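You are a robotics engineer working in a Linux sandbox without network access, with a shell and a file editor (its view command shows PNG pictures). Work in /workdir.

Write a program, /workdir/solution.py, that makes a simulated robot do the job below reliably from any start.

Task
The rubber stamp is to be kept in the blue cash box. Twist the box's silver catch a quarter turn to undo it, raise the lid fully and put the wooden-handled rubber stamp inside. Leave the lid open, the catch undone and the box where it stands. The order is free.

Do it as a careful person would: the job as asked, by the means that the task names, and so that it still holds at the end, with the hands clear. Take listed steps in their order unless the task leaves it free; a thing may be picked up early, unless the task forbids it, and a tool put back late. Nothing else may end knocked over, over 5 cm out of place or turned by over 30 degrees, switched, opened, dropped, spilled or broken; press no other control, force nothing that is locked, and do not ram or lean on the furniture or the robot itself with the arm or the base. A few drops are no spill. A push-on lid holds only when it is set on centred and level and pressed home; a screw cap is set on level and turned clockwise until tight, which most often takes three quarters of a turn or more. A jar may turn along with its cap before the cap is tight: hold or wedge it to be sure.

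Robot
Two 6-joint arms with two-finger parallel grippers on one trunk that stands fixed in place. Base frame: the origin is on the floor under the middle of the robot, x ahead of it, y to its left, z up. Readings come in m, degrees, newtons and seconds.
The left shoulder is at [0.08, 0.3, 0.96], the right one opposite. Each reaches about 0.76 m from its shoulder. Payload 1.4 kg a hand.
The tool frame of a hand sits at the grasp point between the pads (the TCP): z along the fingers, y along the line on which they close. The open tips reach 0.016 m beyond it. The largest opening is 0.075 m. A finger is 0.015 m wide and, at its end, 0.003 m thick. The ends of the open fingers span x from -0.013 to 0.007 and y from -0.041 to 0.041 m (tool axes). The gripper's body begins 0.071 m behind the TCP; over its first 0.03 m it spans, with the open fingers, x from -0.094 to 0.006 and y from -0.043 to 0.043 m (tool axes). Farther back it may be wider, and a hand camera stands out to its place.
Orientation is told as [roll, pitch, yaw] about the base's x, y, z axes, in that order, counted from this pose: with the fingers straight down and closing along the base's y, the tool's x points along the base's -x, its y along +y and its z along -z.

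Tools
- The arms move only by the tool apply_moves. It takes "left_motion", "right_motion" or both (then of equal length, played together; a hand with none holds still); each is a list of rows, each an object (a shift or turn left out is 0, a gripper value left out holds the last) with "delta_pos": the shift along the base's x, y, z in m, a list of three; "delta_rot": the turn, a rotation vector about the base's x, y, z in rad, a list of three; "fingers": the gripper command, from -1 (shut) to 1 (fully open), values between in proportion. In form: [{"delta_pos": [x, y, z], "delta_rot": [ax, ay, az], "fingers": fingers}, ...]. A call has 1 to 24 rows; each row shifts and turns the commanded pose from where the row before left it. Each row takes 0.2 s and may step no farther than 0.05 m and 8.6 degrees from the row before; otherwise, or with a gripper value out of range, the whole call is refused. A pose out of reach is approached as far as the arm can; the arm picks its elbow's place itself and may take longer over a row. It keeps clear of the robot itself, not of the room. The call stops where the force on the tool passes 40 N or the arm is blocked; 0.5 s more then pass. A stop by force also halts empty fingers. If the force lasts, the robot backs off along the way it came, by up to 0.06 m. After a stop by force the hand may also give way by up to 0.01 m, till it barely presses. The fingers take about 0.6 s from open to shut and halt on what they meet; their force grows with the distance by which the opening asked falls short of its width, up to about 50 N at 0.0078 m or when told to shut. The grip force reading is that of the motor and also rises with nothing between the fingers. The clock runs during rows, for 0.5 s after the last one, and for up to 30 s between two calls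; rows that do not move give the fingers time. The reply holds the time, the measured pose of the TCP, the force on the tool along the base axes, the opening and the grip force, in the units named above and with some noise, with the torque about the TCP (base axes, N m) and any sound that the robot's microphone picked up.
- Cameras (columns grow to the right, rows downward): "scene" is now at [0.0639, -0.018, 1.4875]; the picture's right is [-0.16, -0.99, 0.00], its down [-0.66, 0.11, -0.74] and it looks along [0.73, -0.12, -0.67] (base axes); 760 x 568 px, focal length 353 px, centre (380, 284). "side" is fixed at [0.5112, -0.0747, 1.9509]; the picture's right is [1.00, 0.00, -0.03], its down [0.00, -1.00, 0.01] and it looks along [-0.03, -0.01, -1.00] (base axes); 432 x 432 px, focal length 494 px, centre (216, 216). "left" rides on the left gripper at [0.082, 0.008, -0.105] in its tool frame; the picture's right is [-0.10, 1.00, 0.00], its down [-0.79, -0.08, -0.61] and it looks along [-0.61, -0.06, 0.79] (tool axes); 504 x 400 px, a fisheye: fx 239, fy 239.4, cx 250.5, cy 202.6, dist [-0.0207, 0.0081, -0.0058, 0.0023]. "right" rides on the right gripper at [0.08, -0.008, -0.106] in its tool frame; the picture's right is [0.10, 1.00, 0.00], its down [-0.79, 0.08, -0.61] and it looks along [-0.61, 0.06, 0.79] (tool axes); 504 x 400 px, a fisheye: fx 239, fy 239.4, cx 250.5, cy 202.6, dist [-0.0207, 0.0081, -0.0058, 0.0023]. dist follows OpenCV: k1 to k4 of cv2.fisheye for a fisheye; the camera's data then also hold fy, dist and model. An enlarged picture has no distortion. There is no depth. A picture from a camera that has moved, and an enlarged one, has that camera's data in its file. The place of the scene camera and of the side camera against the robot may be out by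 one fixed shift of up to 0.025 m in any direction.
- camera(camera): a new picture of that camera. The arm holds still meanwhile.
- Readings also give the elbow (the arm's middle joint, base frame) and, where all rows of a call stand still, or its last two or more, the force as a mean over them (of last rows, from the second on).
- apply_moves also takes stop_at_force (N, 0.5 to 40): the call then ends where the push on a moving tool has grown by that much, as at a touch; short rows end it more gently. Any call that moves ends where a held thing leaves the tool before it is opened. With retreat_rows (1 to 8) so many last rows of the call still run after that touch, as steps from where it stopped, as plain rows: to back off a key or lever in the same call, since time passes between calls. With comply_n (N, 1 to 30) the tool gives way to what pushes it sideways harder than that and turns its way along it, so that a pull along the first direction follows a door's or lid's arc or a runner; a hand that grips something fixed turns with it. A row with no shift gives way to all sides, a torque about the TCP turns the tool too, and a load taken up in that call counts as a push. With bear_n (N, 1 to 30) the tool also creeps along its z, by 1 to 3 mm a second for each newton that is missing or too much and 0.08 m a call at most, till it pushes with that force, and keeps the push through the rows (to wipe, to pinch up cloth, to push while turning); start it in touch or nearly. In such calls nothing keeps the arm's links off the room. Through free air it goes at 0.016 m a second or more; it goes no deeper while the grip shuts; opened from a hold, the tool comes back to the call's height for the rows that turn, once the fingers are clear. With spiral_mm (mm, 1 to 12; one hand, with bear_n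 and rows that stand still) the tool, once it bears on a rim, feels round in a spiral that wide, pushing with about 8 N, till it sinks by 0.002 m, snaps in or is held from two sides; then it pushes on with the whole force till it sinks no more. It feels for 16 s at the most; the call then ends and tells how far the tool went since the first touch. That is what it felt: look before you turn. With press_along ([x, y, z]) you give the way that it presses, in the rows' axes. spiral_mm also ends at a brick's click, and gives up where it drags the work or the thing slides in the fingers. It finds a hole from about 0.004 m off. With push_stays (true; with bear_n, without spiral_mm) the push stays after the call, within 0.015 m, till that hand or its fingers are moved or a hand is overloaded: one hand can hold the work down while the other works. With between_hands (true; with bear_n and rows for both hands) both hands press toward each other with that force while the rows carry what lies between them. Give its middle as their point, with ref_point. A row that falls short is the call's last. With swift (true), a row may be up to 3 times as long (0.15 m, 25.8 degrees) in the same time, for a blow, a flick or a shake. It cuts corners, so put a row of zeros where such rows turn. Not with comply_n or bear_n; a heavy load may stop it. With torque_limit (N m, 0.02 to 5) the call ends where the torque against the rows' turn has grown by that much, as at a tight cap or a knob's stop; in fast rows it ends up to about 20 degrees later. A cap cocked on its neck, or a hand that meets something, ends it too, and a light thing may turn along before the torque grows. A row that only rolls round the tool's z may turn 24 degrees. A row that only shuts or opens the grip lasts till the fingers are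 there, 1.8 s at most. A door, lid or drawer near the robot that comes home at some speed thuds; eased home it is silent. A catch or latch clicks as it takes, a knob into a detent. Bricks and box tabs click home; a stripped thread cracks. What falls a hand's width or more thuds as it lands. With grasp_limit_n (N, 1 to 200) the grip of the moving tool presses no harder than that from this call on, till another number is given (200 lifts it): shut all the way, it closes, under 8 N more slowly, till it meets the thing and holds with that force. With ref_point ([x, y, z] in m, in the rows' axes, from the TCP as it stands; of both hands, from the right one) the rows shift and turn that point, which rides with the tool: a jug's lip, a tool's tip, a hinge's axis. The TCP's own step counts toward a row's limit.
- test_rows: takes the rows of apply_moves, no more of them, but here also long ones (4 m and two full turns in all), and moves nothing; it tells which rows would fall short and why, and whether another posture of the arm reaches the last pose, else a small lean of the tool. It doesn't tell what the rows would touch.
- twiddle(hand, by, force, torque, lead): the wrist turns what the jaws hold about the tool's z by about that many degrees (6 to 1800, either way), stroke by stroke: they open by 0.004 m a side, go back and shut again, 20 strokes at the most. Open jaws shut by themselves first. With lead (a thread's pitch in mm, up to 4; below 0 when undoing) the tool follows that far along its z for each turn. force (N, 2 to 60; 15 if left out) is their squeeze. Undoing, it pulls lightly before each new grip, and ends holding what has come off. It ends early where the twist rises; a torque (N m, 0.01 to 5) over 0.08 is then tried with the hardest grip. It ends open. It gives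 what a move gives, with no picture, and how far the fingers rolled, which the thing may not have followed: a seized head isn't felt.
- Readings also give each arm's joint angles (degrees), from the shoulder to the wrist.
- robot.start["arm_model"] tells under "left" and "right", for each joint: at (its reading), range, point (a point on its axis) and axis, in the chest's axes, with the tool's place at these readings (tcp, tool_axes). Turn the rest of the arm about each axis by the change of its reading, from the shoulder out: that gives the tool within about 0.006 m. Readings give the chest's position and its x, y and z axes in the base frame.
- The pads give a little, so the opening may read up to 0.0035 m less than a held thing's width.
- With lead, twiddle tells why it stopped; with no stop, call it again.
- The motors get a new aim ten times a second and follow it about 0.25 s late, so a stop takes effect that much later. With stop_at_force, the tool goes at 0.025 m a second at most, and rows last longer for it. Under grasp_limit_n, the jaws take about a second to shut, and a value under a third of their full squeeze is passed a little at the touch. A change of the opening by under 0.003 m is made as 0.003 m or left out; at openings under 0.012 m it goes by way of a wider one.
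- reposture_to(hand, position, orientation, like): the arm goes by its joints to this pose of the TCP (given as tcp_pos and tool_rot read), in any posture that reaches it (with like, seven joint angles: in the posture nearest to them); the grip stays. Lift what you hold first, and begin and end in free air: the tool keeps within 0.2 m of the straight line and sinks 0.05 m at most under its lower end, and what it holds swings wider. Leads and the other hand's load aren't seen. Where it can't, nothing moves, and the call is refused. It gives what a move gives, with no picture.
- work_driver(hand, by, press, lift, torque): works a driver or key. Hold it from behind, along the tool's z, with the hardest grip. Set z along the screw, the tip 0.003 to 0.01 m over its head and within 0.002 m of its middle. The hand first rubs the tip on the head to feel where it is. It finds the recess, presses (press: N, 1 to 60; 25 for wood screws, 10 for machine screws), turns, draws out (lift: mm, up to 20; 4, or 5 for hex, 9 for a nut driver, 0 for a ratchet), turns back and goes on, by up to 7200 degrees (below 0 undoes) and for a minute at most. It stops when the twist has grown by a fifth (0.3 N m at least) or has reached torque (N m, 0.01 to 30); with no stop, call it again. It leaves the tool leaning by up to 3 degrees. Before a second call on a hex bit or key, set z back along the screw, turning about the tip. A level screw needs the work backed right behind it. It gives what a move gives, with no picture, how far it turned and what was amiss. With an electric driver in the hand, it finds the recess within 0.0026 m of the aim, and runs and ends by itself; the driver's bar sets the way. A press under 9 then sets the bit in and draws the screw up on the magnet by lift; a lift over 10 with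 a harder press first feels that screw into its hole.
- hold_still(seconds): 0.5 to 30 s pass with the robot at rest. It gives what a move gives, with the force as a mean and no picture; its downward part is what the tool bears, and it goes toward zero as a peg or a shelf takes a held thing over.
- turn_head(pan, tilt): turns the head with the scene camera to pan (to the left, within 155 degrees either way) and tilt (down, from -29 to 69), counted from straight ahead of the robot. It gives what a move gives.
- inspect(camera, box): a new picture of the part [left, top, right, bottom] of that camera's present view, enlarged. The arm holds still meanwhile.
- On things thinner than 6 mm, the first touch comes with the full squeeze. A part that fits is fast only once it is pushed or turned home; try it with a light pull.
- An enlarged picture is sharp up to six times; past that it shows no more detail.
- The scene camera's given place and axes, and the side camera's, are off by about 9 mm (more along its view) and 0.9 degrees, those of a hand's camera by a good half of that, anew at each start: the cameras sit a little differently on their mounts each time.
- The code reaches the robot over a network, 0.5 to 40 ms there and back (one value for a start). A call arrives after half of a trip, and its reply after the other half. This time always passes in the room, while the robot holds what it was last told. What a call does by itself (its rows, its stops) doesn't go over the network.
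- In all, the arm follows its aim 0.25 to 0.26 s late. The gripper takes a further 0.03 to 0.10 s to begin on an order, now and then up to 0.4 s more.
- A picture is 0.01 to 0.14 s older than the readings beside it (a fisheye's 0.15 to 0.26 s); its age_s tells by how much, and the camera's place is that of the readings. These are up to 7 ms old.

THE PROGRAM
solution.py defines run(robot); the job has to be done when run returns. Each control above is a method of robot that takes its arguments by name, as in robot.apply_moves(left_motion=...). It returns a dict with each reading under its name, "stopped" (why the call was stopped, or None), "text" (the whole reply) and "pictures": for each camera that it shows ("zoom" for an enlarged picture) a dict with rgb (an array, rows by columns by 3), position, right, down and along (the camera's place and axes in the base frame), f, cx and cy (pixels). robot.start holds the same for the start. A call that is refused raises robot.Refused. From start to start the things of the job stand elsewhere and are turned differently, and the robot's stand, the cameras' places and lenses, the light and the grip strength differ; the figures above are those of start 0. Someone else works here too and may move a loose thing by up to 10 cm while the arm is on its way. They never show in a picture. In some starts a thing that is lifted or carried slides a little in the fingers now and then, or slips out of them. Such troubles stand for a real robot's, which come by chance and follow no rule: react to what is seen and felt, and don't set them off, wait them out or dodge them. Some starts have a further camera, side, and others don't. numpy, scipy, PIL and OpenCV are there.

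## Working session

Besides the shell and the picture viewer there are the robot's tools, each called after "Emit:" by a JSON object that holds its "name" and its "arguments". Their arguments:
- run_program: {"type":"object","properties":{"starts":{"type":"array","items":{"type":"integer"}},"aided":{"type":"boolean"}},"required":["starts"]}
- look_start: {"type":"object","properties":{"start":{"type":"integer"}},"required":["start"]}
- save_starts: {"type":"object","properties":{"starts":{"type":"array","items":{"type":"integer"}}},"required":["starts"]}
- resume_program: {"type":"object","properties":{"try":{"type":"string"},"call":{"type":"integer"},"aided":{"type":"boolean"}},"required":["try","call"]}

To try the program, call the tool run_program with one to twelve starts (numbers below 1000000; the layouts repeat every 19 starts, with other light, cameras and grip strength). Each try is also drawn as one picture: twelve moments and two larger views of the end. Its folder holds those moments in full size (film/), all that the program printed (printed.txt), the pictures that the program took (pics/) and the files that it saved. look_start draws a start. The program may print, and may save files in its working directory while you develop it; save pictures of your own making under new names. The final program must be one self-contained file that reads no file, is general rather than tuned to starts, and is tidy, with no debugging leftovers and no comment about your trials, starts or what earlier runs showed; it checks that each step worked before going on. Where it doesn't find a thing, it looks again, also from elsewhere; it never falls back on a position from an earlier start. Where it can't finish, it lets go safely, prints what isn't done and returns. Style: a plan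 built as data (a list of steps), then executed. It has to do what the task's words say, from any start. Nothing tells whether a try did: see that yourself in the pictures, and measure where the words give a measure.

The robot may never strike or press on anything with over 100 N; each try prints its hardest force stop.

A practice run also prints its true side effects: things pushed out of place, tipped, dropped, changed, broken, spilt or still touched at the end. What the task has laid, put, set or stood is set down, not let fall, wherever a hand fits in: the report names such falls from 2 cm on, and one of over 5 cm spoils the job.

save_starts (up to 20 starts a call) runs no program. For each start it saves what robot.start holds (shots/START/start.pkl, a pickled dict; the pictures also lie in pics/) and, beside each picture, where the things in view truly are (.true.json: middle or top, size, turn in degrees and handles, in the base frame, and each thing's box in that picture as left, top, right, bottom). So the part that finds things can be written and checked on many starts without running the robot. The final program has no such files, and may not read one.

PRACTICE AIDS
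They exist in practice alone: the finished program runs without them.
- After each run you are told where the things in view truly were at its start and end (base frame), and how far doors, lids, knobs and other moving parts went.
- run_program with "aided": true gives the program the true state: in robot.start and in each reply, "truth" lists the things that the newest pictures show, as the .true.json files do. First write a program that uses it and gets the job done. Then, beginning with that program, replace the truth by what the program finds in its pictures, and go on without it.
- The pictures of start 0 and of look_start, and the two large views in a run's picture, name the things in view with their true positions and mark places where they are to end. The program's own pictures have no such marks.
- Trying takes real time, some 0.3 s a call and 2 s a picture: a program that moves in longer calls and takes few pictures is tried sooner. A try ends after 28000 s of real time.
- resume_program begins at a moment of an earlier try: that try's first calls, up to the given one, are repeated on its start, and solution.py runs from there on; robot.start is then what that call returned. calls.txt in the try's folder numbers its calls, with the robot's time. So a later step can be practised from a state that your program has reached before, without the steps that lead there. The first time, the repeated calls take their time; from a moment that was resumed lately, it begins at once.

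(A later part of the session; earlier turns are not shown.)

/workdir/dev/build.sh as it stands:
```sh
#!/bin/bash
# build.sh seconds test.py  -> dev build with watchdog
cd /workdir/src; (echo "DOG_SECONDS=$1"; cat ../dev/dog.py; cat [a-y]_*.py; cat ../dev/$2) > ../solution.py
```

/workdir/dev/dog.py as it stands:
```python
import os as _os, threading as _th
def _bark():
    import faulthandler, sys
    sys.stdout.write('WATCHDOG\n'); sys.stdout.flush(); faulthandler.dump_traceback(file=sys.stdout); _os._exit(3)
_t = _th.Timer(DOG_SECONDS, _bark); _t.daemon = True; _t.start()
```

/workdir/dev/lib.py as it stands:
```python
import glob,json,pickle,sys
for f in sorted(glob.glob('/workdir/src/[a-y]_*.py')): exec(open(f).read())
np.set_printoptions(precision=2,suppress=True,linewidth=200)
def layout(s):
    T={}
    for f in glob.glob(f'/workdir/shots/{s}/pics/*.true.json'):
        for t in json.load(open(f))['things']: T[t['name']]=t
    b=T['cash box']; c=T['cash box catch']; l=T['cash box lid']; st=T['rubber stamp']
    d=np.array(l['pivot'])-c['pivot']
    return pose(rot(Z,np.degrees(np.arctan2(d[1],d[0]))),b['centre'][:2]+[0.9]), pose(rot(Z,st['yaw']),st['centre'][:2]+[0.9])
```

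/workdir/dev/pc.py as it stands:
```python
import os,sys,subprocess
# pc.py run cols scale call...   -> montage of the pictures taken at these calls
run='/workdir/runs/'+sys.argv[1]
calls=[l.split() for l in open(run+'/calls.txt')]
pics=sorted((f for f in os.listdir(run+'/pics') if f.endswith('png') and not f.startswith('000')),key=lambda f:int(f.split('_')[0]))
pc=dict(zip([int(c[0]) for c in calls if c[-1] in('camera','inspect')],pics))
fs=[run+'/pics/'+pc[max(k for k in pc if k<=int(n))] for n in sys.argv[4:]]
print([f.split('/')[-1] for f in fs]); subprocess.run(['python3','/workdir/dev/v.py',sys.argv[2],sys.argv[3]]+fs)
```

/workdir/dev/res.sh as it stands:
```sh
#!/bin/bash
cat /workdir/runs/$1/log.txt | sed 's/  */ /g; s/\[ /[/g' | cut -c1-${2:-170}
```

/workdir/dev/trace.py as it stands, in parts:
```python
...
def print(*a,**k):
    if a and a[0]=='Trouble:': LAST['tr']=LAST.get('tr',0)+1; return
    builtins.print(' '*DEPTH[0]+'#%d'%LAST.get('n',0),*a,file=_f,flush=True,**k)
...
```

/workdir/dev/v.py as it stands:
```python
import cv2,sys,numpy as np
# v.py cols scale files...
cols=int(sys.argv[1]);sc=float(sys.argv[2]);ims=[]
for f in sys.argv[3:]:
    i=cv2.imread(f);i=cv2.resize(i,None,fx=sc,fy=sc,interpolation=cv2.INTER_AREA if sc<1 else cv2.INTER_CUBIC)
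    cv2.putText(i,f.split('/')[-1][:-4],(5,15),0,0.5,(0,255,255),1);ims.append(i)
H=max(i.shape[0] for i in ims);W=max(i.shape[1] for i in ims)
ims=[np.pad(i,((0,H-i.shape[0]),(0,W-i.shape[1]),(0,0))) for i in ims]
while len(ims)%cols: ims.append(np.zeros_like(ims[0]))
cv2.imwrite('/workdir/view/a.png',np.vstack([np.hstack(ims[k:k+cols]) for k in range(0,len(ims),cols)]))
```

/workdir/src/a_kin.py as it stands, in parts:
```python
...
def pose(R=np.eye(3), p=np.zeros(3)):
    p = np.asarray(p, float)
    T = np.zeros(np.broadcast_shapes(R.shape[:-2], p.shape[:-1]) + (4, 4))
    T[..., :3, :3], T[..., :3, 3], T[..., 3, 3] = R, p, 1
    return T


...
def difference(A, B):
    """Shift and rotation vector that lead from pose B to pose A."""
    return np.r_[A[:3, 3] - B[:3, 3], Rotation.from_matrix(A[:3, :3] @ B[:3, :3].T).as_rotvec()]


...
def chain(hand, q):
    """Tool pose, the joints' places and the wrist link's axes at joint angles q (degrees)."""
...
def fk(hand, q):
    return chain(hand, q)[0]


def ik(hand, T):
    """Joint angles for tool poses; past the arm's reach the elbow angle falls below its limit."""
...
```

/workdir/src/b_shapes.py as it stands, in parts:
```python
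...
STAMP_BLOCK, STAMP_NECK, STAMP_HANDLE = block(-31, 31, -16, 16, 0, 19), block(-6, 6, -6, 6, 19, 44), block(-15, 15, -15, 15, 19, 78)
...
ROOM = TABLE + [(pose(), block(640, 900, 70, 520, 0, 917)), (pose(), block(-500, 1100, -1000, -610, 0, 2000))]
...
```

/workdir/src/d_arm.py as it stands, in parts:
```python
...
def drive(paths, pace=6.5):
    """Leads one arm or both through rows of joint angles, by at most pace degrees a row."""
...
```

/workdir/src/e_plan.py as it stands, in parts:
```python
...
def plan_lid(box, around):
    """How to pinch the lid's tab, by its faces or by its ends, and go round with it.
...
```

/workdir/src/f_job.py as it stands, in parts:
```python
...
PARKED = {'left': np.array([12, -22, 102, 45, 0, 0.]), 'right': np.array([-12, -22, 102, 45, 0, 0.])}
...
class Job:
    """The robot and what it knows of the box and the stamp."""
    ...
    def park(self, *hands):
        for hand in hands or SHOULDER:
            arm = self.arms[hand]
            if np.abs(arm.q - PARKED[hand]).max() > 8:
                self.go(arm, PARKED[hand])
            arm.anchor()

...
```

Emit:
{"name": "run_program", "arguments": {"starts": [38,40,42,43,46,47], "aided": true}}

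```text
start 38: the program ran to its end; ended at 132 s after 76 calls; force stops 0; side effects: none; picture: runs/020_start38/film.png
truly, at the start (base frame, m): cash box catch middle [0.503, -0.074, 0.937], turned to 0.0 degrees (shut 0.0, open 90.0); cash box lid middle [0.577, -0.018, 0.976], turned to -0.0 degrees (shut 0.0, open 105.0); rubber stamp middle [0.68, -0.287, 0.939], turned -57.0 degrees; cash box middle [0.578, -0.013, 0.927], turned 40.0 degrees; stock card middle [0.57, 0.34, 0.9], turned -90.0 degrees; top side drawer unit drawer middle [0.712, 0.15, 0.773], slid to 0.0 (shut 0.0, open 0.475); ink pad middle [0.76, 0.25, 0.908], turned 0.0 degrees; coin middle [0.78, -0.24, 0.901], turned 60.0 degrees; coin middle [0.78, -0.2, 0.901], turned 30.0 degrees; coin middle [0.78, -0.16, 0.901], turned 0.0 degrees; microfibre cloth middle [0.701, -0.579, 0.903], its own corners [[0.531, -0.745, 0.903], [0.855, -0.747, 0.904], [0.863, -0.424, 0.903], [0.54, -0.422, 0.905]], 100% lying open; side cupboard door middle [0.515, -0.452, 0.485], turned to 0.0 degrees (shut 0.0, open 108.0); second side drawer unit drawer middle [0.712, 0.15, 0.619], slid to 0.0 (shut 0.0, open 0.475)
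truly, at the end (base frame, m): cash box catch middle [0.499, -0.069, 0.927], turned to 90.0 degrees (shut 0.0, open 90.0); cash box lid middle [0.577, -0.018, 0.976], turned to -0.0 degrees (shut 0.0, open 105.0); rubber stamp middle [0.68, -0.287, 0.939], turned -57.0 degrees; cash box middle [0.578, -0.013, 0.927], turned 40.0 degrees; coin middle [0.78, -0.24, 0.901], turned 60.0 degrees; coin middle [0.78, -0.2, 0.901], turned 30.0 degrees
truly, parts that move: cash box catch turns from 0 (shut) to 90 (open) degrees: 0 at the start, 0 to 90 on the way, 90 at the end; cash box lid turns from 0 (shut) to 105 (open) degrees: -0 at the start, -0 to -0 on the way, -0 at the end; top side drawer unit drawer slides from 0 (shut) to 475 (open) mm: 0 at the start, 0 to 0 on the way, 0 at the end; side cupboard door turns from 0 (shut) to 108 (open) degrees: 0 at the start, 0 to 0 on the way, 0 at the end; second side drawer unit drawer slides from 0 (shut) to 475 (open) mm: 0 at the start, 0 to 0 on the way, 0 at the end

start 40: the program ran to its end; ended at 301 s after 190 calls; force stops 0; side effects: cash box was pushed out of place; picture: runs/020_start40/film.png
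truly, at the start (base frame, m): cash box catch middle [0.687, 0.049, 0.937], turned to 0.0 degrees (shut 0.0, open 90.0); cash box lid middle [0.595, 0.063, 0.976], turned to -0.0 degrees (shut 0.0, open 105.0); rubber stamp middle [0.803, -0.102, 0.939], turned -62.0 degrees; cash box middle [0.591, 0.061, 0.927], turned 174.0 degrees; stock card middle [0.57, 0.34, 0.9], turned -90.0 degrees; top side drawer unit drawer middle [0.712, 0.15, 0.773], slid to 0.0 (shut 0.0, open 0.475); ink pad middle [0.76, 0.25, 0.908], turned 0.0 degrees; coin middle [0.78, -0.24, 0.901], turned 60.0 degrees; coin middle [0.78, -0.2, 0.901], turned 30.0 degrees; coin middle [0.78, -0.16, 0.901], turned 0.0 degrees; microfibre cloth middle [0.701, -0.579, 0.903], its own corners [[0.531, -0.745, 0.903], [0.855, -0.747, 0.904], [0.863, -0.424, 0.903], [0.54, -0.422, 0.905]], 100% lying open; second side drawer unit drawer middle [0.712, 0.15, 0.619], slid to 0.0 (shut 0.0, open 0.475); side cupboard door middle [0.515, -0.452, 0.485], turned to 0.0 degrees (shut 0.0, open 108.0)
truly, at the end (base frame, m): cash box catch middle [0.672, 0.109, 0.928], turned to 88.3 degrees (shut 0.0, open 90.0); cash box lid middle [0.593, 0.061, 0.976], turned to -0.0 degrees (shut 0.0, open 105.0); rubber stamp middle [0.713, -0.298, 0.939], turned -81.0 degrees; cash box middle [0.591, 0.056, 0.927], turned -142.0 degrees; ink pad middle [0.76, 0.25, 0.908], turned 0.0 degrees; stock card middle [0.57, 0.34, 0.9], turned -90.0 degrees; top side drawer unit drawer middle [0.712, 0.15, 0.773], slid to 0.0 (shut 0.0, open 0.475); stapler arm middle [0.981, 0.23, 0.941], turned to -0.0 degrees (shut 0.0, open 9.0); second side drawer unit drawer middle [0.712, 0.15, 0.619], slid to 0.0 (shut 0.0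, open 0.475); stapler middle [0.98, 0.23, 0.916], turned 5.0 degrees; coin middle [0.78, -0.16, 0.901], turned 0.0 degrees; tape dispenser middle [1.0, 0.36, 0.936], turned -90.0 degrees; coin middle [0.78, -0.2, 0.901], turned 30.0 degrees; coin middle [0.78, -0.24, 0.901], turned 60.0 degrees
truly, parts that move: cash box catch turns from 0 (shut) to 90 (open) degrees: 0 at the start, 0 to 88.3 on the way, 88.3 at the end; cash box lid turns from 0 (shut) to 105 (open) degrees: -0 at the start, -0 to 0.4 on the way, -0 at the end; top side drawer unit drawer slides from 0 (shut) to 475 (open) mm: 0 at the start, 0 to 0 on the way, 0 at the end; second side drawer unit drawer slides from 0 (shut) to 475 (open) mm: 0 at the start, 0 to 0 on the way, 0 at the end; side cupboard door turns from 0 (shut) to 108 (open) degrees: 0 at the start, 0 to 0 on the way, 0 at the end; stapler arm turns from 0 (shut) to 9 (open) degrees: -0 at the start, -0 to -0 on the way, -0 at the end

start 42: the program ran to its end; ended at 586 s after 339 calls; force stops 0; side effects: none; picture: runs/020_start42/film.png
truly, at the start (base frame, m): cash box catch middle [0.769, 0.175, 0.937], turned to 0.0 degrees (shut 0.0, open 90.0); cash box lid middle [0.706, 0.107, 0.976], turned to -0.0 degrees (shut 0.0, open 105.0); rubber stamp middle [0.591, -0.117, 0.939], turned -76.0 degrees; cash box middle [0.706, 0.102, 0.927], turned -129.0 degrees; stock card middle [0.57, 0.44, 0.9], turned -90.0 degrees; top side drawer unit drawer middle [0.712, 0.25, 0.773], slid to 0.0 (shut 0.0, open 0.475); microfibre cloth middle [0.701, -0.479, 0.903], its own corners [[0.531, -0.645, 0.903], [0.855, -0.647, 0.904], [0.863, -0.324, 0.903], [0.54, -0.322, 0.905]], 100% lying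 open; ink pad middle [0.76, 0.35, 0.908], turned 0.0 degrees; coin middle [0.78, -0.14, 0.901], turned 60.0 degrees; side cupboard door middle [0.515, -0.352, 0.485], turned to 0.0 degrees (shut 0.0, open 108.0); second side drawer unit drawer middle [0.712, 0.25, 0.619], slid to 0.0 (shut 0.0, open 0.475); coin middle [0.78, -0.1, 0.901], turned 30.0 degrees
truly, at the end (base frame, m): cash box catch middle [0.777, 0.191, 0.927], turned to 90.0 degrees (shut 0.0, open 90.0); cash box lid middle [0.635, 0.014, 1.038], turned to 105.0 degrees (shut 0.0, open 105.0); rubber stamp middle [0.658, 0.131, 0.943], turned -77.0 degrees; cash box middle [0.714, 0.117, 0.927], turned -126.0 degrees; stock card middle [0.57, 0.44, 0.9], turned -90.0 degrees; microfibre cloth middle [0.701, -0.479, 0.903], its own corners [[0.531, -0.645, 0.903], [0.855, -0.647, 0.904], [0.863, -0.324, 0.903], [0.54, -0.322, 0.905]], 100% lying open
truly, parts that move: cash box catch turns from 0 (shut) to 90 (open) degrees: 0 at the start, 0 to 90 on the way, 90 at the end; cash box lid turns from 0 (shut) to 105 (open) degrees: -0 at the start, -0 to 105 on the way, 105 at the end; top side drawer unit drawer slides from 0 (shut) to 475 (open) mm: 0 at the start, 0 to 0 on the way, 0 at the end; side cupboard door turns from 0 (shut) to 108 (open) degrees: 0 at the start, 0 to 0 on the way, 0 at the end; second side drawer unit drawer slides from 0 (shut) to 475 (open) mm: 0 at the start, 0 to 0 on the way, 0 at the end; stapler arm turns from 0 (shut) to 9 (open) degrees: -0 at the start, -0 to -0 on the way, -0 at the end

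start 43: the program ran to its end; ended at 193 s after 139 calls; force stops 0; side effects: none; picture: runs/020_start43/film.png
truly, at the start (base frame, m): cash box catch middle [0.45, -0.017, 0.937], turned to 0.0 degrees (shut 0.0, open 90.0); cash box lid middle [0.541, -0.034, 0.976], turned to -0.0 degrees (shut 0.0, open 105.0); rubber stamp middle [0.734, -0.177, 0.939], turned -96.0 degrees; cash box middle [0.545, -0.032, 0.927], turned -8.0 degrees; stock card middle [0.57, 0.34, 0.9], turned -90.0 degrees; top side drawer unit drawer middle [0.712, 0.15, 0.773], slid to 0.0 (shut 0.0, open 0.475); ink pad middle [0.76, 0.25, 0.908], turned 0.0 degrees; coin middle [0.78, -0.24, 0.901], turned 60.0 degrees; coin middle [0.78, -0.2, 0.901], turned 30.0 degrees; coin middle [0.78, -0.16, 0.901], turned 0.0 degrees; microfibre cloth middle [0.701, -0.579, 0.903], its own corners [[0.531, -0.745, 0.903], [0.855, -0.747, 0.904], [0.863, -0.424, 0.903], [0.54, -0.422, 0.905]], 100% lying open; second side drawer unit drawer middle [0.712, 0.15, 0.619], slid to 0.0 (shut 0.0, open 0.475); side cupboard door middle [0.515, -0.452, 0.485], turned to 0.0 degrees (shut 0.0, open 108.0)
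truly, at the end (base frame, m): cash box catch middle [0.446, 0.001, 0.927], turned to 90.0 degrees (shut 0.0, open 90.0); cash box lid middle [0.665, -0.055, 1.038], turned to 105.0 degrees (shut 0.0, open 105.0); rubber stamp middle [0.536, -0.022, 0.943], turned -96.0 degrees; cash box middle [0.538, -0.026, 0.927], turned -12.0 degrees; stock card middle [0.57, 0.34, 0.9], turned -90.0 degrees
truly, parts that move: cash box catch turns from 0 (shut) to 90 (open) degrees: 0 at the start, 0 to 90 on the way, 90 at the end; cash box lid turns from 0 (shut) to 105 (open) degrees: -0 at the start, -0 to 105 on the way, 105 at the end; top side drawer unit drawer slides from 0 (shut) to 475 (open) mm: 0 at the start, 0 to 0 on the way, 0 at the end; second side drawer unit drawer slides from 0 (shut) to 475 (open) mm: 0 at the start, 0 to 0 on the way, 0 at the end; side cupboard door turns from 0 (shut) to 108 (open) degrees: 0 at the start, 0 to 0 on the way, 0 at the end

start 46: the program ran to its end; ended at 463 s after 253 calls; force stops 0; side effects: none; picture: runs/020_start46/film.png
truly, at the start (base frame, m): cash box catch middle [0.568, 0.047, 0.937], turned to 0.0 degrees (shut 0.0, open 90.0); cash box lid middle [0.565, -0.045, 0.976], turned to -0.0 degrees (shut 0.0, open 105.0); rubber stamp middle [0.782, -0.091, 0.939], turned -41.0 degrees; cash box middle [0.568, -0.049, 0.927], turned -89.0 degrees; stock card middle [0.57, 0.34, 0.9], turned -90.0 degrees; top side drawer unit drawer middle [0.712, 0.15, 0.773], slid to 0.0 (shut 0.0, open 0.475); ink pad middle [0.76, 0.25, 0.908], turned 0.0 degrees; coin middle [0.78, -0.24, 0.901], turned 60.0 degrees; coin middle [0.78, -0.2, 0.901], turned 30.0 degrees; coin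 middle [0.78, -0.16, 0.901], turned 0.0 degrees; microfibre cloth middle [0.701, -0.579, 0.903], its own corners [[0.531, -0.745, 0.903], [0.855, -0.747, 0.904], [0.863, -0.424, 0.903], [0.54, -0.422, 0.905]], 100% lying open; second side drawer unit drawer middle [0.712, 0.15, 0.619], slid to 0.0 (shut 0.0, open 0.475); side cupboard door middle [0.515, -0.452, 0.485], turned to 0.0 degrees (shut 0.0, open 108.0)
truly, at the end (base frame, m): cash box catch middle [0.575, 0.049, 0.927], turned to 90.0 degrees (shut 0.0, open 90.0); cash box lid middle [0.569, -0.178, 1.038], turned to 105.0 degrees (shut 0.0, open 105.0); rubber stamp middle [0.717, -0.154, 0.939], turned -47.0 degrees; cash box middle [0.569, -0.048, 0.927], turned -89.0 degrees; stock card middle [0.57, 0.34, 0.9], turned -90.0 degrees; microfibre cloth middle [0.701, -0.579, 0.903], its own corners [[0.531, -0.745, 0.903], [0.855, -0.747, 0.904], [0.863, -0.424, 0.903], [0.54, -0.422, 0.905]], 100% lying open; ink pad middle [0.76, 0.25, 0.908], turned 0.0 degrees
truly, parts that move: cash box catch turns from 0 (shut) to 90 (open) degrees: 0 at the start, 0 to 90 on the way, 90 at the end; cash box lid turns from 0 (shut) to 105 (open) degrees: -0 at the start, -0 to 105 on the way, 105 at the end; top side drawer unit drawer slides from 0 (shut) to 475 (open) mm: 0 at the start, 0 to 0 on the way, 0 at the end; second side drawer unit drawer slides from 0 (shut) to 475 (open) mm: 0 at the start, 0 to 0 on the way, 0 at the end; side cupboard door turns from 0 (shut) to 108 (open) degrees: 0 at the start, 0 to 0 on the way, 0 at the end; stapler arm turns from 0 (shut) to 9 (open) degrees: -0 at the start, -0 to -0 on the way, -0 at the end

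start 47: the program ran to its end; ended at 389 s after 229 calls; force stops 0; side effects: none; picture: runs/020_start47/film.png
truly, at the start (base frame, m): cash box catch middle [0.678, -0.038, 0.937], turned to 0.0 degrees (shut 0.0, open 90.0); cash box lid middle [0.589, -0.063, 0.976], turned to -0.0 degrees (shut 0.0, open 105.0); rubber stamp middle [0.708, -0.31, 0.939], turned -100.0 degrees; cash box middle [0.586, -0.067, 0.927], turned -161.0 degrees; stock card middle [0.57, 0.34, 0.9], turned -90.0 degrees; top side drawer unit drawer middle [0.712, 0.15, 0.773], slid to 0.0 (shut 0.0, open 0.475); ink pad middle [0.76, 0.25, 0.908], turned 0.0 degrees; coin middle [0.78, -0.24, 0.901], turned 60.0 degrees; coin middle [0.78, -0.2, 0.901], turned 30.0 degrees; coin middle [0.78, -0.16, 0.901], turned 0.0 degrees; microfibre cloth middle [0.701, -0.579, 0.903], its own corners [[0.531, -0.745, 0.903], [0.855, -0.747, 0.904], [0.863, -0.424, 0.903], [0.54, -0.422, 0.905]], 100% lying open; second side drawer unit drawer middle [0.712, 0.15, 0.619], slid to 0.0 (shut 0.0, open 0.475); side cupboard door middle [0.515, -0.452, 0.485], turned to 0.0 degrees (shut 0.0, open 108.0)
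truly, at the end (base frame, m): cash box catch middle [0.674, -0.043, 0.927], turned to 90.0 degrees (shut 0.0, open 90.0); cash box lid middle [0.461, -0.122, 1.038], turned to 105.0 degrees (shut 0.0, open 105.0); rubber stamp middle [0.557, -0.053, 0.943], turned -104.0 degrees; cash box middle [0.582, -0.074, 0.927], turned -157.0 degrees; stock card middle [0.57, 0.34, 0.9], turned -90.0 degrees
truly, parts that move: cash box catch turns from 0 (shut) to 90 (open) degrees: 0 at the start, 0 to 90 on the way, 90 at the end; cash box lid turns from 0 (shut) to 105 (open) degrees: -0 at the start, -0 to 105 on the way, 105 at the end; top side drawer unit drawer slides from 0 (shut) to 475 (open) mm: 0 at the start, 0 to 0 on the way, 0 at the end; second side drawer unit drawer slides from 0 (shut) to 475 (open) mm: 0 at the start, 0 to 0 on the way, 0 at the end; side cupboard door turns from 0 (shut) to 108 (open) degrees: 0 at the start, 0 to 0 on the way, 0 at the end; stapler arm turns from 0 (shut) to 9 (open) degrees: -0 at the start, -0 to -0 on the way, -0 at the end
```

```bash
cd /workdir; ./dev/res.sh 020_start38 140 | tail -32; echo; ./dev/res.sh 020_start40 140 | tail -42
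```

```text
 #22 nearest_place 0 
#22 clear_the_way T[c0 l-0 box [0.578, -0.013] 40 st [0.68, -0.287, 0.939] t0] 12s
 #25 see_box r True 1.00 tip [-172.7 -18.0 102.5] moved [3.0 -6.1 -1.3]
 #26 see_catch -2.5 T[c0 l-0 box [0.578, -0.013] 40 st [0.68, -0.287, 0.939] t0] 
 #28 see_box r True 0.92 tip [-137.5 -12.2 89.4] moved [0.7 -1.9 1.6]
 #32 see_box r True 1.00 tip [-105.2 -9.9 53.8] moved [0.0 -0.3 0.1]
 #34 press [-110.0 -2.0 42.0] off [-0.8 -0.9 -0.1] c0 l-0 [0.578, -0.013]
 #35 press [-110.0 -2.0 42.0] off [-0.5 -0.1 -1.5] c0 l-0 [0.578, -0.013]
 #36 press [-110.0 1.0 42.0] off [-0.2 -0.5 -1.1] c2 l-0 [0.578, -0.013]
 #37 press [-110.0 5.0 42.0] off [-0.4 9.9 -8.5] c76 l-0 [0.578, -0.013]
 #38 press [-110.0 9.0 42.0] off [0.2 7.0 -8.8] c77 l-0 [0.578, -0.013]
 #39 press [-110.0 13.0 42.0] off [0.5 12.1 -9.1] c90 l-0 [0.578, -0.013]
 #40 press [-110.0 12.5 31.5] off [2.1 6.6 0.4] c90 l-0 [0.578, -0.013]
 #43 see_box r True 0.97 tip [-153.5 20.8 131.9] moved [1.2 0.1 -3.0]
 #44 see_catch 90.0 T[c90 l-0 box [0.578, -0.013] 40 st [0.68, -0.287, 0.939] t0] 
#44 undo_catch T[c90 l-0 box [0.578, -0.013] 40 st [0.68, -0.287, 0.939] t0] 43s
 #48 TEXT left hand out of reach, approached as far as the arm can: row 3 (row 3: the arm would meet the robot's body; short by 0.034 m and 
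#48 raise_lid ! a pose was out of reach
 #52 spot_box True [578.9 -12.5] 39.9 lid 0 
 #55 TEXT left hand out of reach, approached as far as the arm can: row 3 (row 3: the arm would meet the robot's body; short by 0.008 m and 
#55 raise_lid ! a pose was out of reach
 #59 spot_box True [578.9 -12.4] 39.9 lid 0 
 #62 TEXT left hand out of reach, approached as far as the arm can: row 3 (row 3: the arm would meet the robot's body; short by 0.009 m and 
#62 raise_lid ! a pose was out of reach
 #66 spot_box True [578.9 -12.4] 39.9 lid 0 
 #69 TEXT left hand out of reach, approached as far as the arm can: row 2 (row 2: the arm would meet the robot's body; short by 0.032 m and 
#69 raise_lid ! a pose was out of reach
 #73 spot_box True [579.0 -12.5] 39.9 lid 0 
 #76 TEXT left hand out of reach, approached as far as the arm can: row 2 (row 2: the arm would meet the robot's body; short by 0.029 m and 
#76 raise_lid ! a pose was out of reach
 #76 ABORT
 #76 END T[c90 l-0 box [0.578, -0.013] 40 st [0.68, -0.287, 0.939] t0] 179s cpu 26s

 #86 see_box l True 1.00 tip [-106.9 16.9 86.9] moved [1.9 0.6 -3.1]
 #90 creep off [-0.4 -0.1 -3.1] q3 47
 #91 press [-110.0 -0.9 42.2] off [0.9 0.0 -0.9] c0 l-0 [0.591, 0.056]
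 #92 press [-110.0 -0.9 42.2] off [0.0 0.2 -3.1] c3 l-0 [0.591, 0.056]
 #93 press [-110.0 2.1 42.2] off [1.7 0.7 -3.2] c11 l-0 [0.591, 0.056]
 #94 press [-110.0 6.1 42.2] off [1.9 8.9 -11.4] c79 l-0 [0.591, 0.056]
 #95 press [-110.0 12.5 31.5] off [0.8 2.6 -3.0] c88 l-0 [0.591, 0.056]
 #98 see_box l True 0.92 tip [-198.9 -162.1 124.8] moved [0.7 2.8 6.6]
 #99 see_catch 85.0 T[c88 l-0 box [0.591, 0.056] -142 st [0.713, -0.298, 0.939] t0] 
#99 undo_catch T[c88 l-0 box [0.591, 0.056] -142 st [0.713, -0.298, 0.939] t0] 125s
 #102 see_box l True 0.99 tip [-97.6 -209.7 162.2] moved [0.8 -2.7 -0.9]
 #104 see_box l True 0.96 tip [-128.0 -55.3 65.6] moved [-0.5 0.1 -3.6]
 #108 see_box l True 1.00 tip [-108.8 -55.6 60.8] moved [0.1 -0.7 -0.4]
 #114 grip 12.0
 #114 follow_lid ! the tab is not between the fingers
 #118 spot_box True [594.3 56.2] -142.2 lid 0 
 #121 see_box l True 0.99 tip [-92.2 -214.9 177.0] moved [1.7 1.4 1.5]
 #123 see_box l False 0.63 tip [-126.6 -54.9 70.1] moved [0.0 0.0 0.0]
 #127 see_box l True 0.97 tip [-110.1 -55.7 57.5] moved [-1.5 -0.6 -3.0]
 #132 grip 12.2
 #132 follow_lid ! the tab is not between the fingers
 #136 spot_box True [594.1 57.0] -142.3 lid 0 
 #139 see_box l True 1.00 tip [-93.6 -214.8 187.6] moved [2.3 0.8 4.8]
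 #141 see_box l True 1.00 tip [-129.2 -55.8 65.8] moved [-1.1 -0.4 -4.9]
 #144 see_box l True 1.00 tip [-110.0 -55.8 59.9] moved [0.3 -0.0 -0.9]
 #153 grip 12.0
 #153 follow_lid ! the tab is not between the fingers
 #157 spot_box True [594.1 57.4] -142.4 lid 0 
 #160 see_box l True 1.00 tip [-79.1 -210.8 204.5] moved [1.7 -0.3 4.6]
 #162 see_box l True 1.00 tip [-129.8 -56.8 65.6] moved [-0.8 -0.4 -4.6]
 #166 see_box l True 0.97 tip [-109.9 -56.1 58.1] moved [-0.2 -0.4 -1.2]
 #172 grip 12.2
 #172 follow_lid ! the tab is not between the fingers
 #176 spot_box True [594.3 57.5] -142.5 lid 0 
 #179 see_box l True 1.00 tip [-78.6 -212.8 201.4] moved [1.7 0.6 7.0]
 #181 see_box l True 1.00 tip [-129.5 -56.6 65.4] moved [-1.2 -1.7 -6.4]
 #184 creep off [-0.0 -0.3 -3.2] q3 80
 #185 see_box l True 0.97 tip [-108.4 -55.2 55.9] moved [1.2 -0.4 -2.0]
 #188 grip 12.2
 #188 follow_lid ! the tab is not between the fingers
 #190 ABORT
 #190 END T[c88 l-0 box [0.591, 0.056] -142 st [0.713, -0.298, 0.939] t0] 423s cpu 51s
```

```bash
cd /workdir; grep -n "robot's body" runs/020_start38/*.txt | cut -c1-420 | head -3; python3 dev/pc.py 020_start40 3 1 104 108 166 127; ls runs/020_start40/ runs/020_start40/film; sed -n '108,118p' runs/020_start40/calls.txt | cut -c1-200
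```

```text
runs/020_start38/log.txt:25: #48 TEXT left hand out of reach, approached as far as the arm can: row 3 (row 3: the arm would meet the robot's body; short by 0.034 m and 2.0 degrees)
runs/020_start38/log.txt:28: #55 TEXT left hand out of reach, approached as far as the arm can: row 3 (row 3: the arm would meet the robot's body; short by 0.008 m and 0.0 degrees)
runs/020_start38/log.txt:31: #62 TEXT left hand out of reach, approached as far as the arm can: row 3 (row 3: the arm would meet the robot's body; short by 0.009 m and 1.0 degrees)
['127_left.png', '131_left.png', '196_left.png', '152_left.png']
runs/020_start40/:
ca.pkl
calls.txt
film
film.png
log.txt
pics
printed.txt
solution.py

runs/020_start40/film:
00_0s.png
01_11s.png
02_41s.png
03_62s.png
04_78s.png
05_104s.png
06_133s.png
07_158s.png
08_189s.png
09_224s.png
10_264s.png
11_301s.png
108 184.8 s camera
109 185.9 s apply_moves
110 186.6 s apply_moves
111 187.3 s apply_moves
112 188.1 s apply_moves
113 189.2 s apply_moves
114 190.9 s apply_moves
115 191.8 s apply_moves
116 194.1 s apply_moves
117 198.2 s apply_moves
118 198.2 s inspect
```

View /workdir/view/a.png

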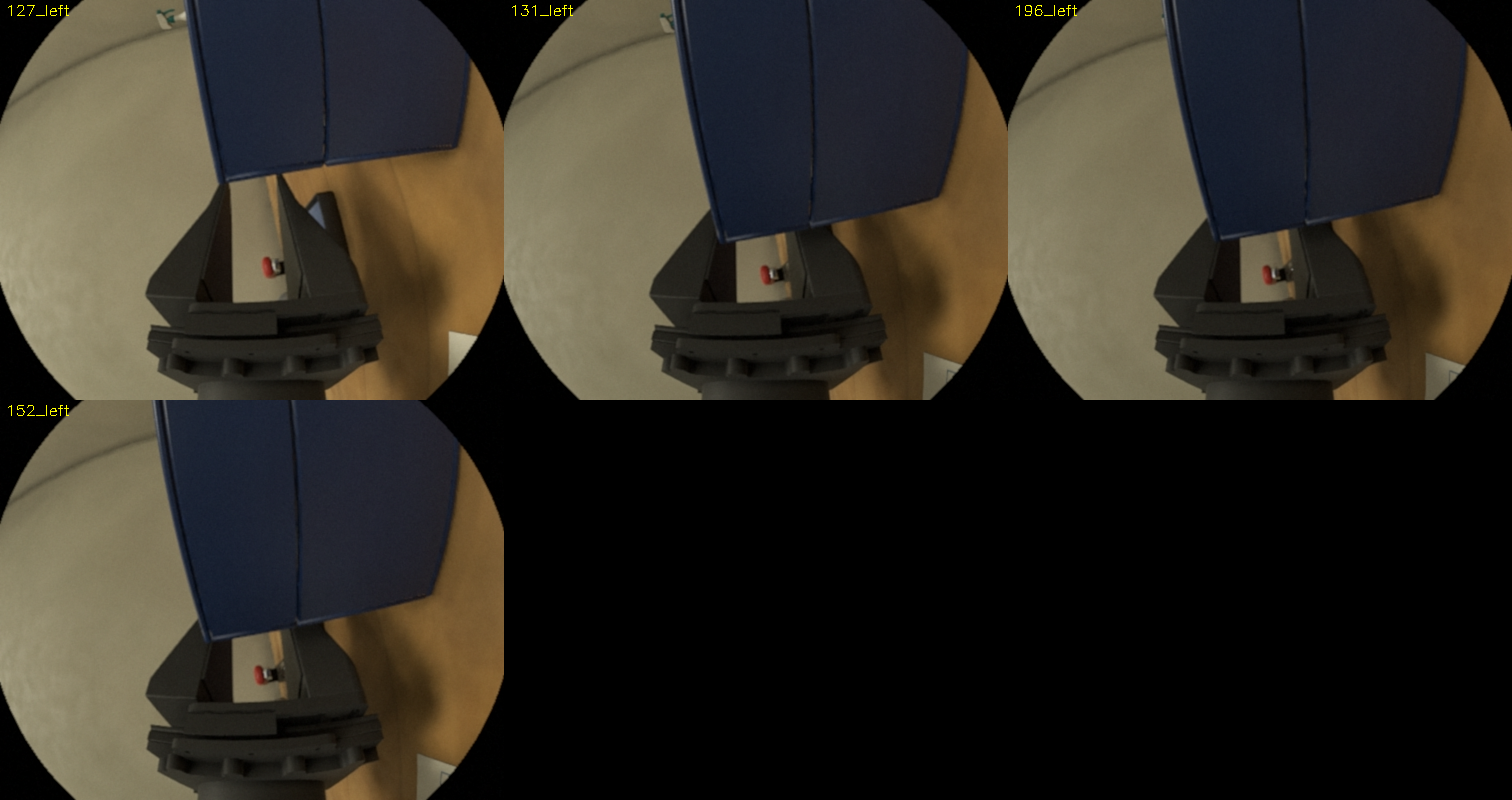

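```bash
cd /workdir; cat > dev/b1.py <<'E'
from lib import *
B,S=layout(0)
p=plan_lid(B,ROOM+[(S,STAMP_BLOCK),(S,STAMP_HANDLE)]); print(p.hand,p.score,p.opening)
q=ik(p.hand,p.tools); print(q.round(0))
T,J,_=chain(p.hand,q[0]); print(np.array(J),T[:3,3])
E
cd dev; timeout 100 python3 b1.py; sed -n '44,56p' ../runs/020_start38/calls.txt | cut -c1-200; python3 - <<'E'
import pickle
s=pickle.load(open('/workdir/shots/0/start.pkl','rb')); print(s.keys()); print(str(s['arm_model'])[:1500])
E
```

```text
left 3.9807861818293833 0.027
[[-59.  73.  54. -51.  64.  94.]
 [-57.  72.  57. -51.  62.  93.]
 [-52.  46.  67. -12.  44.  56.]
 [-42.  38.  61.   6.  19.  35.]
 [-31.  40.  51.  11.  -1.  18.]
 [-22.  46.  42.   8. -13.   2.]
 [-18.  52.  37.   5. -17. -10.]]
[[ 0.07  0.28  0.96]
 [ 0.2   0.07  1.04]
 [ 0.32 -0.13  0.93]
 [ 0.35 -0.2   0.95]] [ 0.51 -0.14  0.96]
44 51.4 s inspect
45 57.2 s apply_moves
46 58.1 s apply_moves
47 64.3 s apply_moves
48 65.5 s apply_moves
49 71.0 s apply_moves
50 72.0 s apply_moves
51 72.8 s reposture_to
52 72.8 s inspect
53 75.2 s apply_moves
54 80.9 s apply_moves
55 82.0 s apply_moves
56 87.5 s apply_moves
dict_keys(['stopped', 'text', 'clock', 'left_tcp_pos', 'left_tool_rot', 'left_force', 'left_ft_torque', 'left_opening', 'left_grip_force', 'left_joint angles', 'left_elbow', 'right_tcp_pos', 'right_tool_rot', 'right_force', 'right_ft_torque', 'right_opening', 'right_grip_force', 'right_joint angles', 'right_elbow', 'chest position', 'chest axes', 'head pan, tilt', 'pictures', 'arm_model'])
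{'left': {'at': [0.3, 26.43, 0.0, 92.32, 62.08, 90.36, -0.29], 'range': [[-148.0, 173.0], [-88.0, 118.0], [0.0, 0.0], [2.0, 175.0], [-88.0, 88.0], [2.0, 178.0], [-118.0, 118.0]], 'point': [[0.06, 0.3, -0.0409], [0.08, 0.2999, 0.0], [0.08, 0.2999, 0.0], [0.1975, 0.2992, 0.2364], [0.4412, 0.298, 0.1712], [0.4796, 0.2978, 0.0966], [0.4396, 0.2982, 0.0619]], 'axis': [[0.0, 0.0, -1.0], [0.0053, 1.0, 0.0], [0.0, 0.0, 0.0], [0.0053, 1.0, 0.0], [0.0053, 1.0, 0.0], [0.9999, -0.0053, -0.0143], [0.0143, -0.0064, 0.9999]], 'slides': [False, False, False, False, False, False, False], 'tcp': [0.3937, 0.2995, -0.0685], 'tool_axes': [[-0.9998, 0.0103, 0.0144], [0.0104, 0.9999, 0.0063], [-0.0143, 0.0064, -0.9999]]}, 'right': {'at': [-0.25, 26.74, 0.0, 93.26, 59.75, 90.27, -0.27], 'range': [[-148.0, 173.0], [-88.0, 118.0], [0.0, 0.0], [2.0, 175.0], [-88.0, 88.0], [2.0, 178.0], [-118.0, 118.0]], 'point': [[0.06, -0.3, -0.0409], [0.08, -0.3001, 0.0], [0.08, -0.3001, 0.0], [0.1988, -0.3006, 0.2358], [0.441, -0.3017, 0.1652], [0.4808, -0.3019, 0.0914], [0.4414, -0.3019, 0.0559]], 'axis': [[0.0, 0.0, 1.0], [0.0044, 1.0, 0.0], [0.0, 0.0, 0.0], [0.0044, 1.0, 0.0], [0.0044, 1.0, 0.0], [-1.0, 0.0044, -0.0042], [0.0042, -0.0048, -1.0]], 'slides': [False, False, False, False, False, False, False], 'tcp': [0.398, -0.3025, -0.0753], 'tool_axes': [[-1.0, -0.0003, -0.0042], [-0.0003, 1.0, -0.0048], [0.0042, -0.0048, -1.0]]}}
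```

View /workdir/runs/020_start38/film.png

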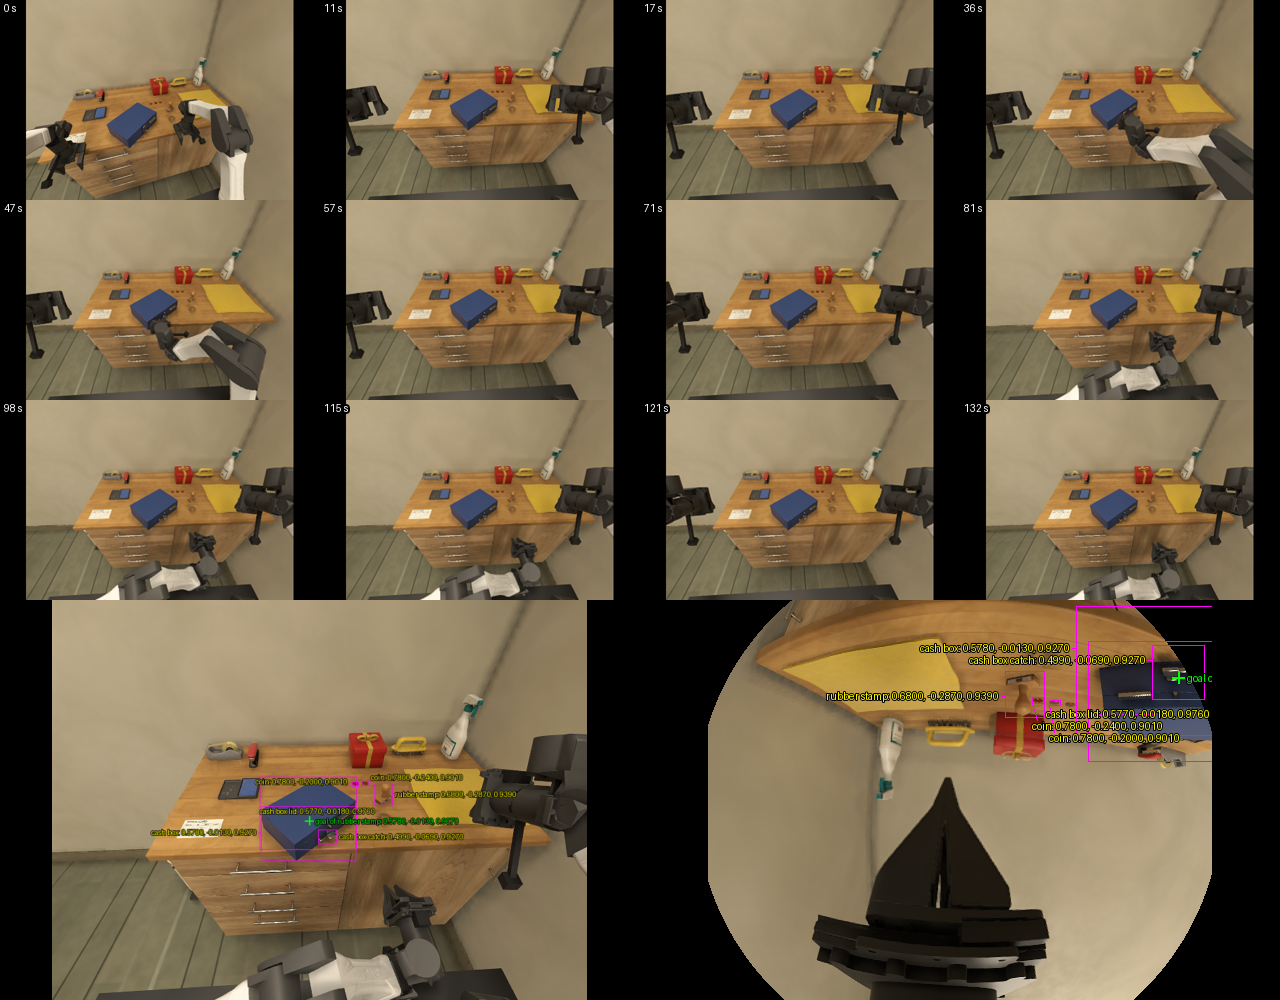

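```bash
cd /workdir/dev; cat > probe_body.py <<'E'

import pickle,time
def run(robot):
    job=Job(robot); arms=job.arms
    drive({arm: [ik(arm.hand, pose(p=0.11 * Z) @ arm.tool)] for arm in arms.values()})
    drive({arm: [PARKED[arm.hand]] for arm in arms.values()}); job.park()
    rng=np.random.default_rng(1); out=[]; t0=time.time()
    for hand,sg in (('left',1),('right',-1)):
        arm=arms[hand]
        for n in range(260 if sg>0 else 90):
            if time.time()-t0>500: break
            mid=np.array([sg*rng.uniform(-70,0),rng.uniform(0,40),rng.uniform(50,100),rng.uniform(-40,50),rng.uniform(-50,50),rng.uniform(-90,90)])
            end=np.array([sg*rng.uniform(-100,20),rng.uniform(-20,105),rng.uniform(25,165),rng.uniform(-80,80),rng.uniform(-80,80),rng.uniform(-110,110)])
            if n%2: end[0]=sg*rng.uniform(-95,-50); end[1]=rng.uniform(40,100); end[2]=rng.uniform(25,100)
            qs=np.vstack([np.linspace(PARKED[hand],mid,7)[1:],np.linspace(mid,end,19)[1:]])
            aims=[arm.aim]+list(fk(hand,qs))
            rows=[{'delta_pos':d[:3].tolist(),'delta_rot':d[3:].tolist()} for d in (difference(b,a) for a,b in zip(aims,aims[1:]))]
            try: r=robot.test_rows(**{hand+'_motion':rows})
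            except robot.Refused as e: print(e); continue
            out.append((hand,qs,r['text']))
    pickle.dump(out,open('probe.pkl','wb')); print(len(out),time.time()-t0)
E
./build.sh 800 probe_body.py
```

```text
(no output)
```

Emit:
{"name": "run_program", "arguments": {"starts": [38], "aided": true}}

```text
start 38: the program ran to its end; ended at 5 s after 354 calls; force stops 0; side effects: none; picture: runs/021_start38/film.png
truly, at the start (base frame, m): cash box catch middle [0.503, -0.074, 0.937], turned to 0.0 degrees (shut 0.0, open 90.0); cash box lid middle [0.577, -0.018, 0.976], turned to -0.0 degrees (shut 0.0, open 105.0); rubber stamp middle [0.68, -0.287, 0.939], turned -57.0 degrees; cash box middle [0.578, -0.013, 0.927], turned 40.0 degrees; stock card middle [0.57, 0.34, 0.9], turned -90.0 degrees; top side drawer unit drawer middle [0.712, 0.15, 0.773], slid to 0.0 (shut 0.0, open 0.475); ink pad middle [0.76, 0.25, 0.908], turned 0.0 degrees; coin middle [0.78, -0.24, 0.901], turned 60.0 degrees; coin middle [0.78, -0.2, 0.901], turned 30.0 degrees; coin middle [0.78, -0.16, 0.901], turned 0.0 degrees; microfibre cloth middle [0.701, -0.579, 0.903], its own corners [[0.531, -0.745, 0.903], [0.855, -0.747, 0.904], [0.863, -0.424, 0.903], [0.54, -0.422, 0.905]], 100% lying open; side cupboard door middle [0.515, -0.452, 0.485], turned to 0.0 degrees (shut 0.0, open 108.0); second side drawer unit drawer middle [0.712, 0.15, 0.619], slid to 0.0 (shut 0.0, open 0.475)
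truly, at the end (base frame, m): cash box catch middle [0.503, -0.074, 0.937], turned to 0.0 degrees (shut 0.0, open 90.0); cash box lid middle [0.577, -0.018, 0.976], turned to -0.0 degrees (shut 0.0, open 105.0); rubber stamp middle [0.68, -0.287, 0.939], turned -57.0 degrees; cash box middle [0.578, -0.013, 0.927], turned 40.0 degrees; stock card middle [0.57, 0.34, 0.9], turned -90.0 degrees; microfibre cloth middle [0.701, -0.579, 0.903], its own corners [[0.531, -0.745, 0.903], [0.855, -0.747, 0.904], [0.863, -0.424, 0.903], [0.54, -0.422, 0.905]], 100% lying open
truly, parts that move: cash box catch turns from 0 (shut) to 90 (open) degrees: 0 at the start, 0 to 0 on the way, 0 at the end; cash box lid turns from 0 (shut) to 105 (open) degrees: -0 at the start, -0 to -0 on the way, -0 at the end; top side drawer unit drawer slides from 0 (shut) to 475 (open) mm: 0 at the start, 0 to 0 on the way, 0 at the end; side cupboard door turns from 0 (shut) to 108 (open) degrees: 0 at the start, 0 to 0 on the way, 0 at the end; second side drawer unit drawer slides from 0 (shut) to 475 (open) mm: 0 at the start, 0 to 0 on the way, 0 at the end
350 115.81987380981445
```

```bash
cd /workdir/dev; cat > b2.py <<'E'
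from lib import *
import re,collections
D=pickle.load(open('../runs/021_start38/probe.pkl','rb'))
print(D[1][2][:700]); print(D[0][2][:300])
print(collections.Counter(m for h,q,t in D for m in set(re.findall(r'row \d+: ([a-z][^;\)]*)',t))).most_common(12))
E
python3 b2.py
```

```text
every row is in reach
every row is in reach
[("the arm would meet the robot's body", 109), ('the arm would meet the other arm', 65)]
```

```bash
cd /workdir/dev; cat > b2.py <<'E'
from lib import *
import re,collections
D=pickle.load(open('../runs/021_start38/probe.pkl','rb'))
print([t for h,q,t in D if 'body' in t][3][:600])
ok=[];bad=[];oth=[]
for h,qs,t in D:
    m=re.findall(r'row (\d+): the arm would meet (the \w+)',t)
    sg=np.array([1,1,1,1,1,1]) if h=='left' else np.array([-1,1,1,1,-1,-1])
    n=int(m[0][0])-1 if m else len(qs)
    ok+=list(qs[:n]*sg)
    if m: (bad if m[0][1]=='the robot' else oth).append(qs[n]*sg)
ok,bad,oth=map(np.array,(ok,bad,oth)); pickle.dump((ok,bad,oth),open('/tmp/body.pkl','wb'))
import matplotlib; matplotlib.use('Agg'); import matplotlib.pyplot as plt
f,a=plt.subplots(2,3,figsize=(15,9))
for q,c,s in ((ok,'0.7',2),(bad,'r',12),(oth,'b',8)):
    T,J,_=chain('left',q)
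    a[0,0].scatter(q[:,0],q[:,1],s,c); a[0,1].scatter(J[1][:,0],J[1][:,2],s,c); a[0,2].scatter(J[2][:,0],J[2][:,2],s,c)
    a[1,0].scatter(T[:,0,3],T[:,2,3],s,c); a[1,1].scatter(J[1][:,0],J[1][:,1],s,c); a[1,2].scatter(T[:,0,3],T[:,1,3],s,c)
for x,t in zip(a.ravel(),('q1 q2','elbow xz','wrist xz','tcp xz','elbow xy','tcp xy')): x.set_title(t); x.grid()
plt.tight_layout(); plt.savefig('/workdir/view/a.png',dpi=80)
E
python3 b2.py
```

```text
left hand would fall short: row 24 (row 24: the arm would meet the robot's body; short by 0.03 m and 5.0 degrees; no clear posture reaches the last pose from here)Traceback (most recent call last):
  File "/workdir/dev/b2.py", line 13, in <module>
    import matplotlib; matplotlib.use('Agg'); import matplotlib.pyplot as plt
    ^^^^^^^^^^^^^^^^^
ModuleNotFoundError: No module named 'matplotlib'
```

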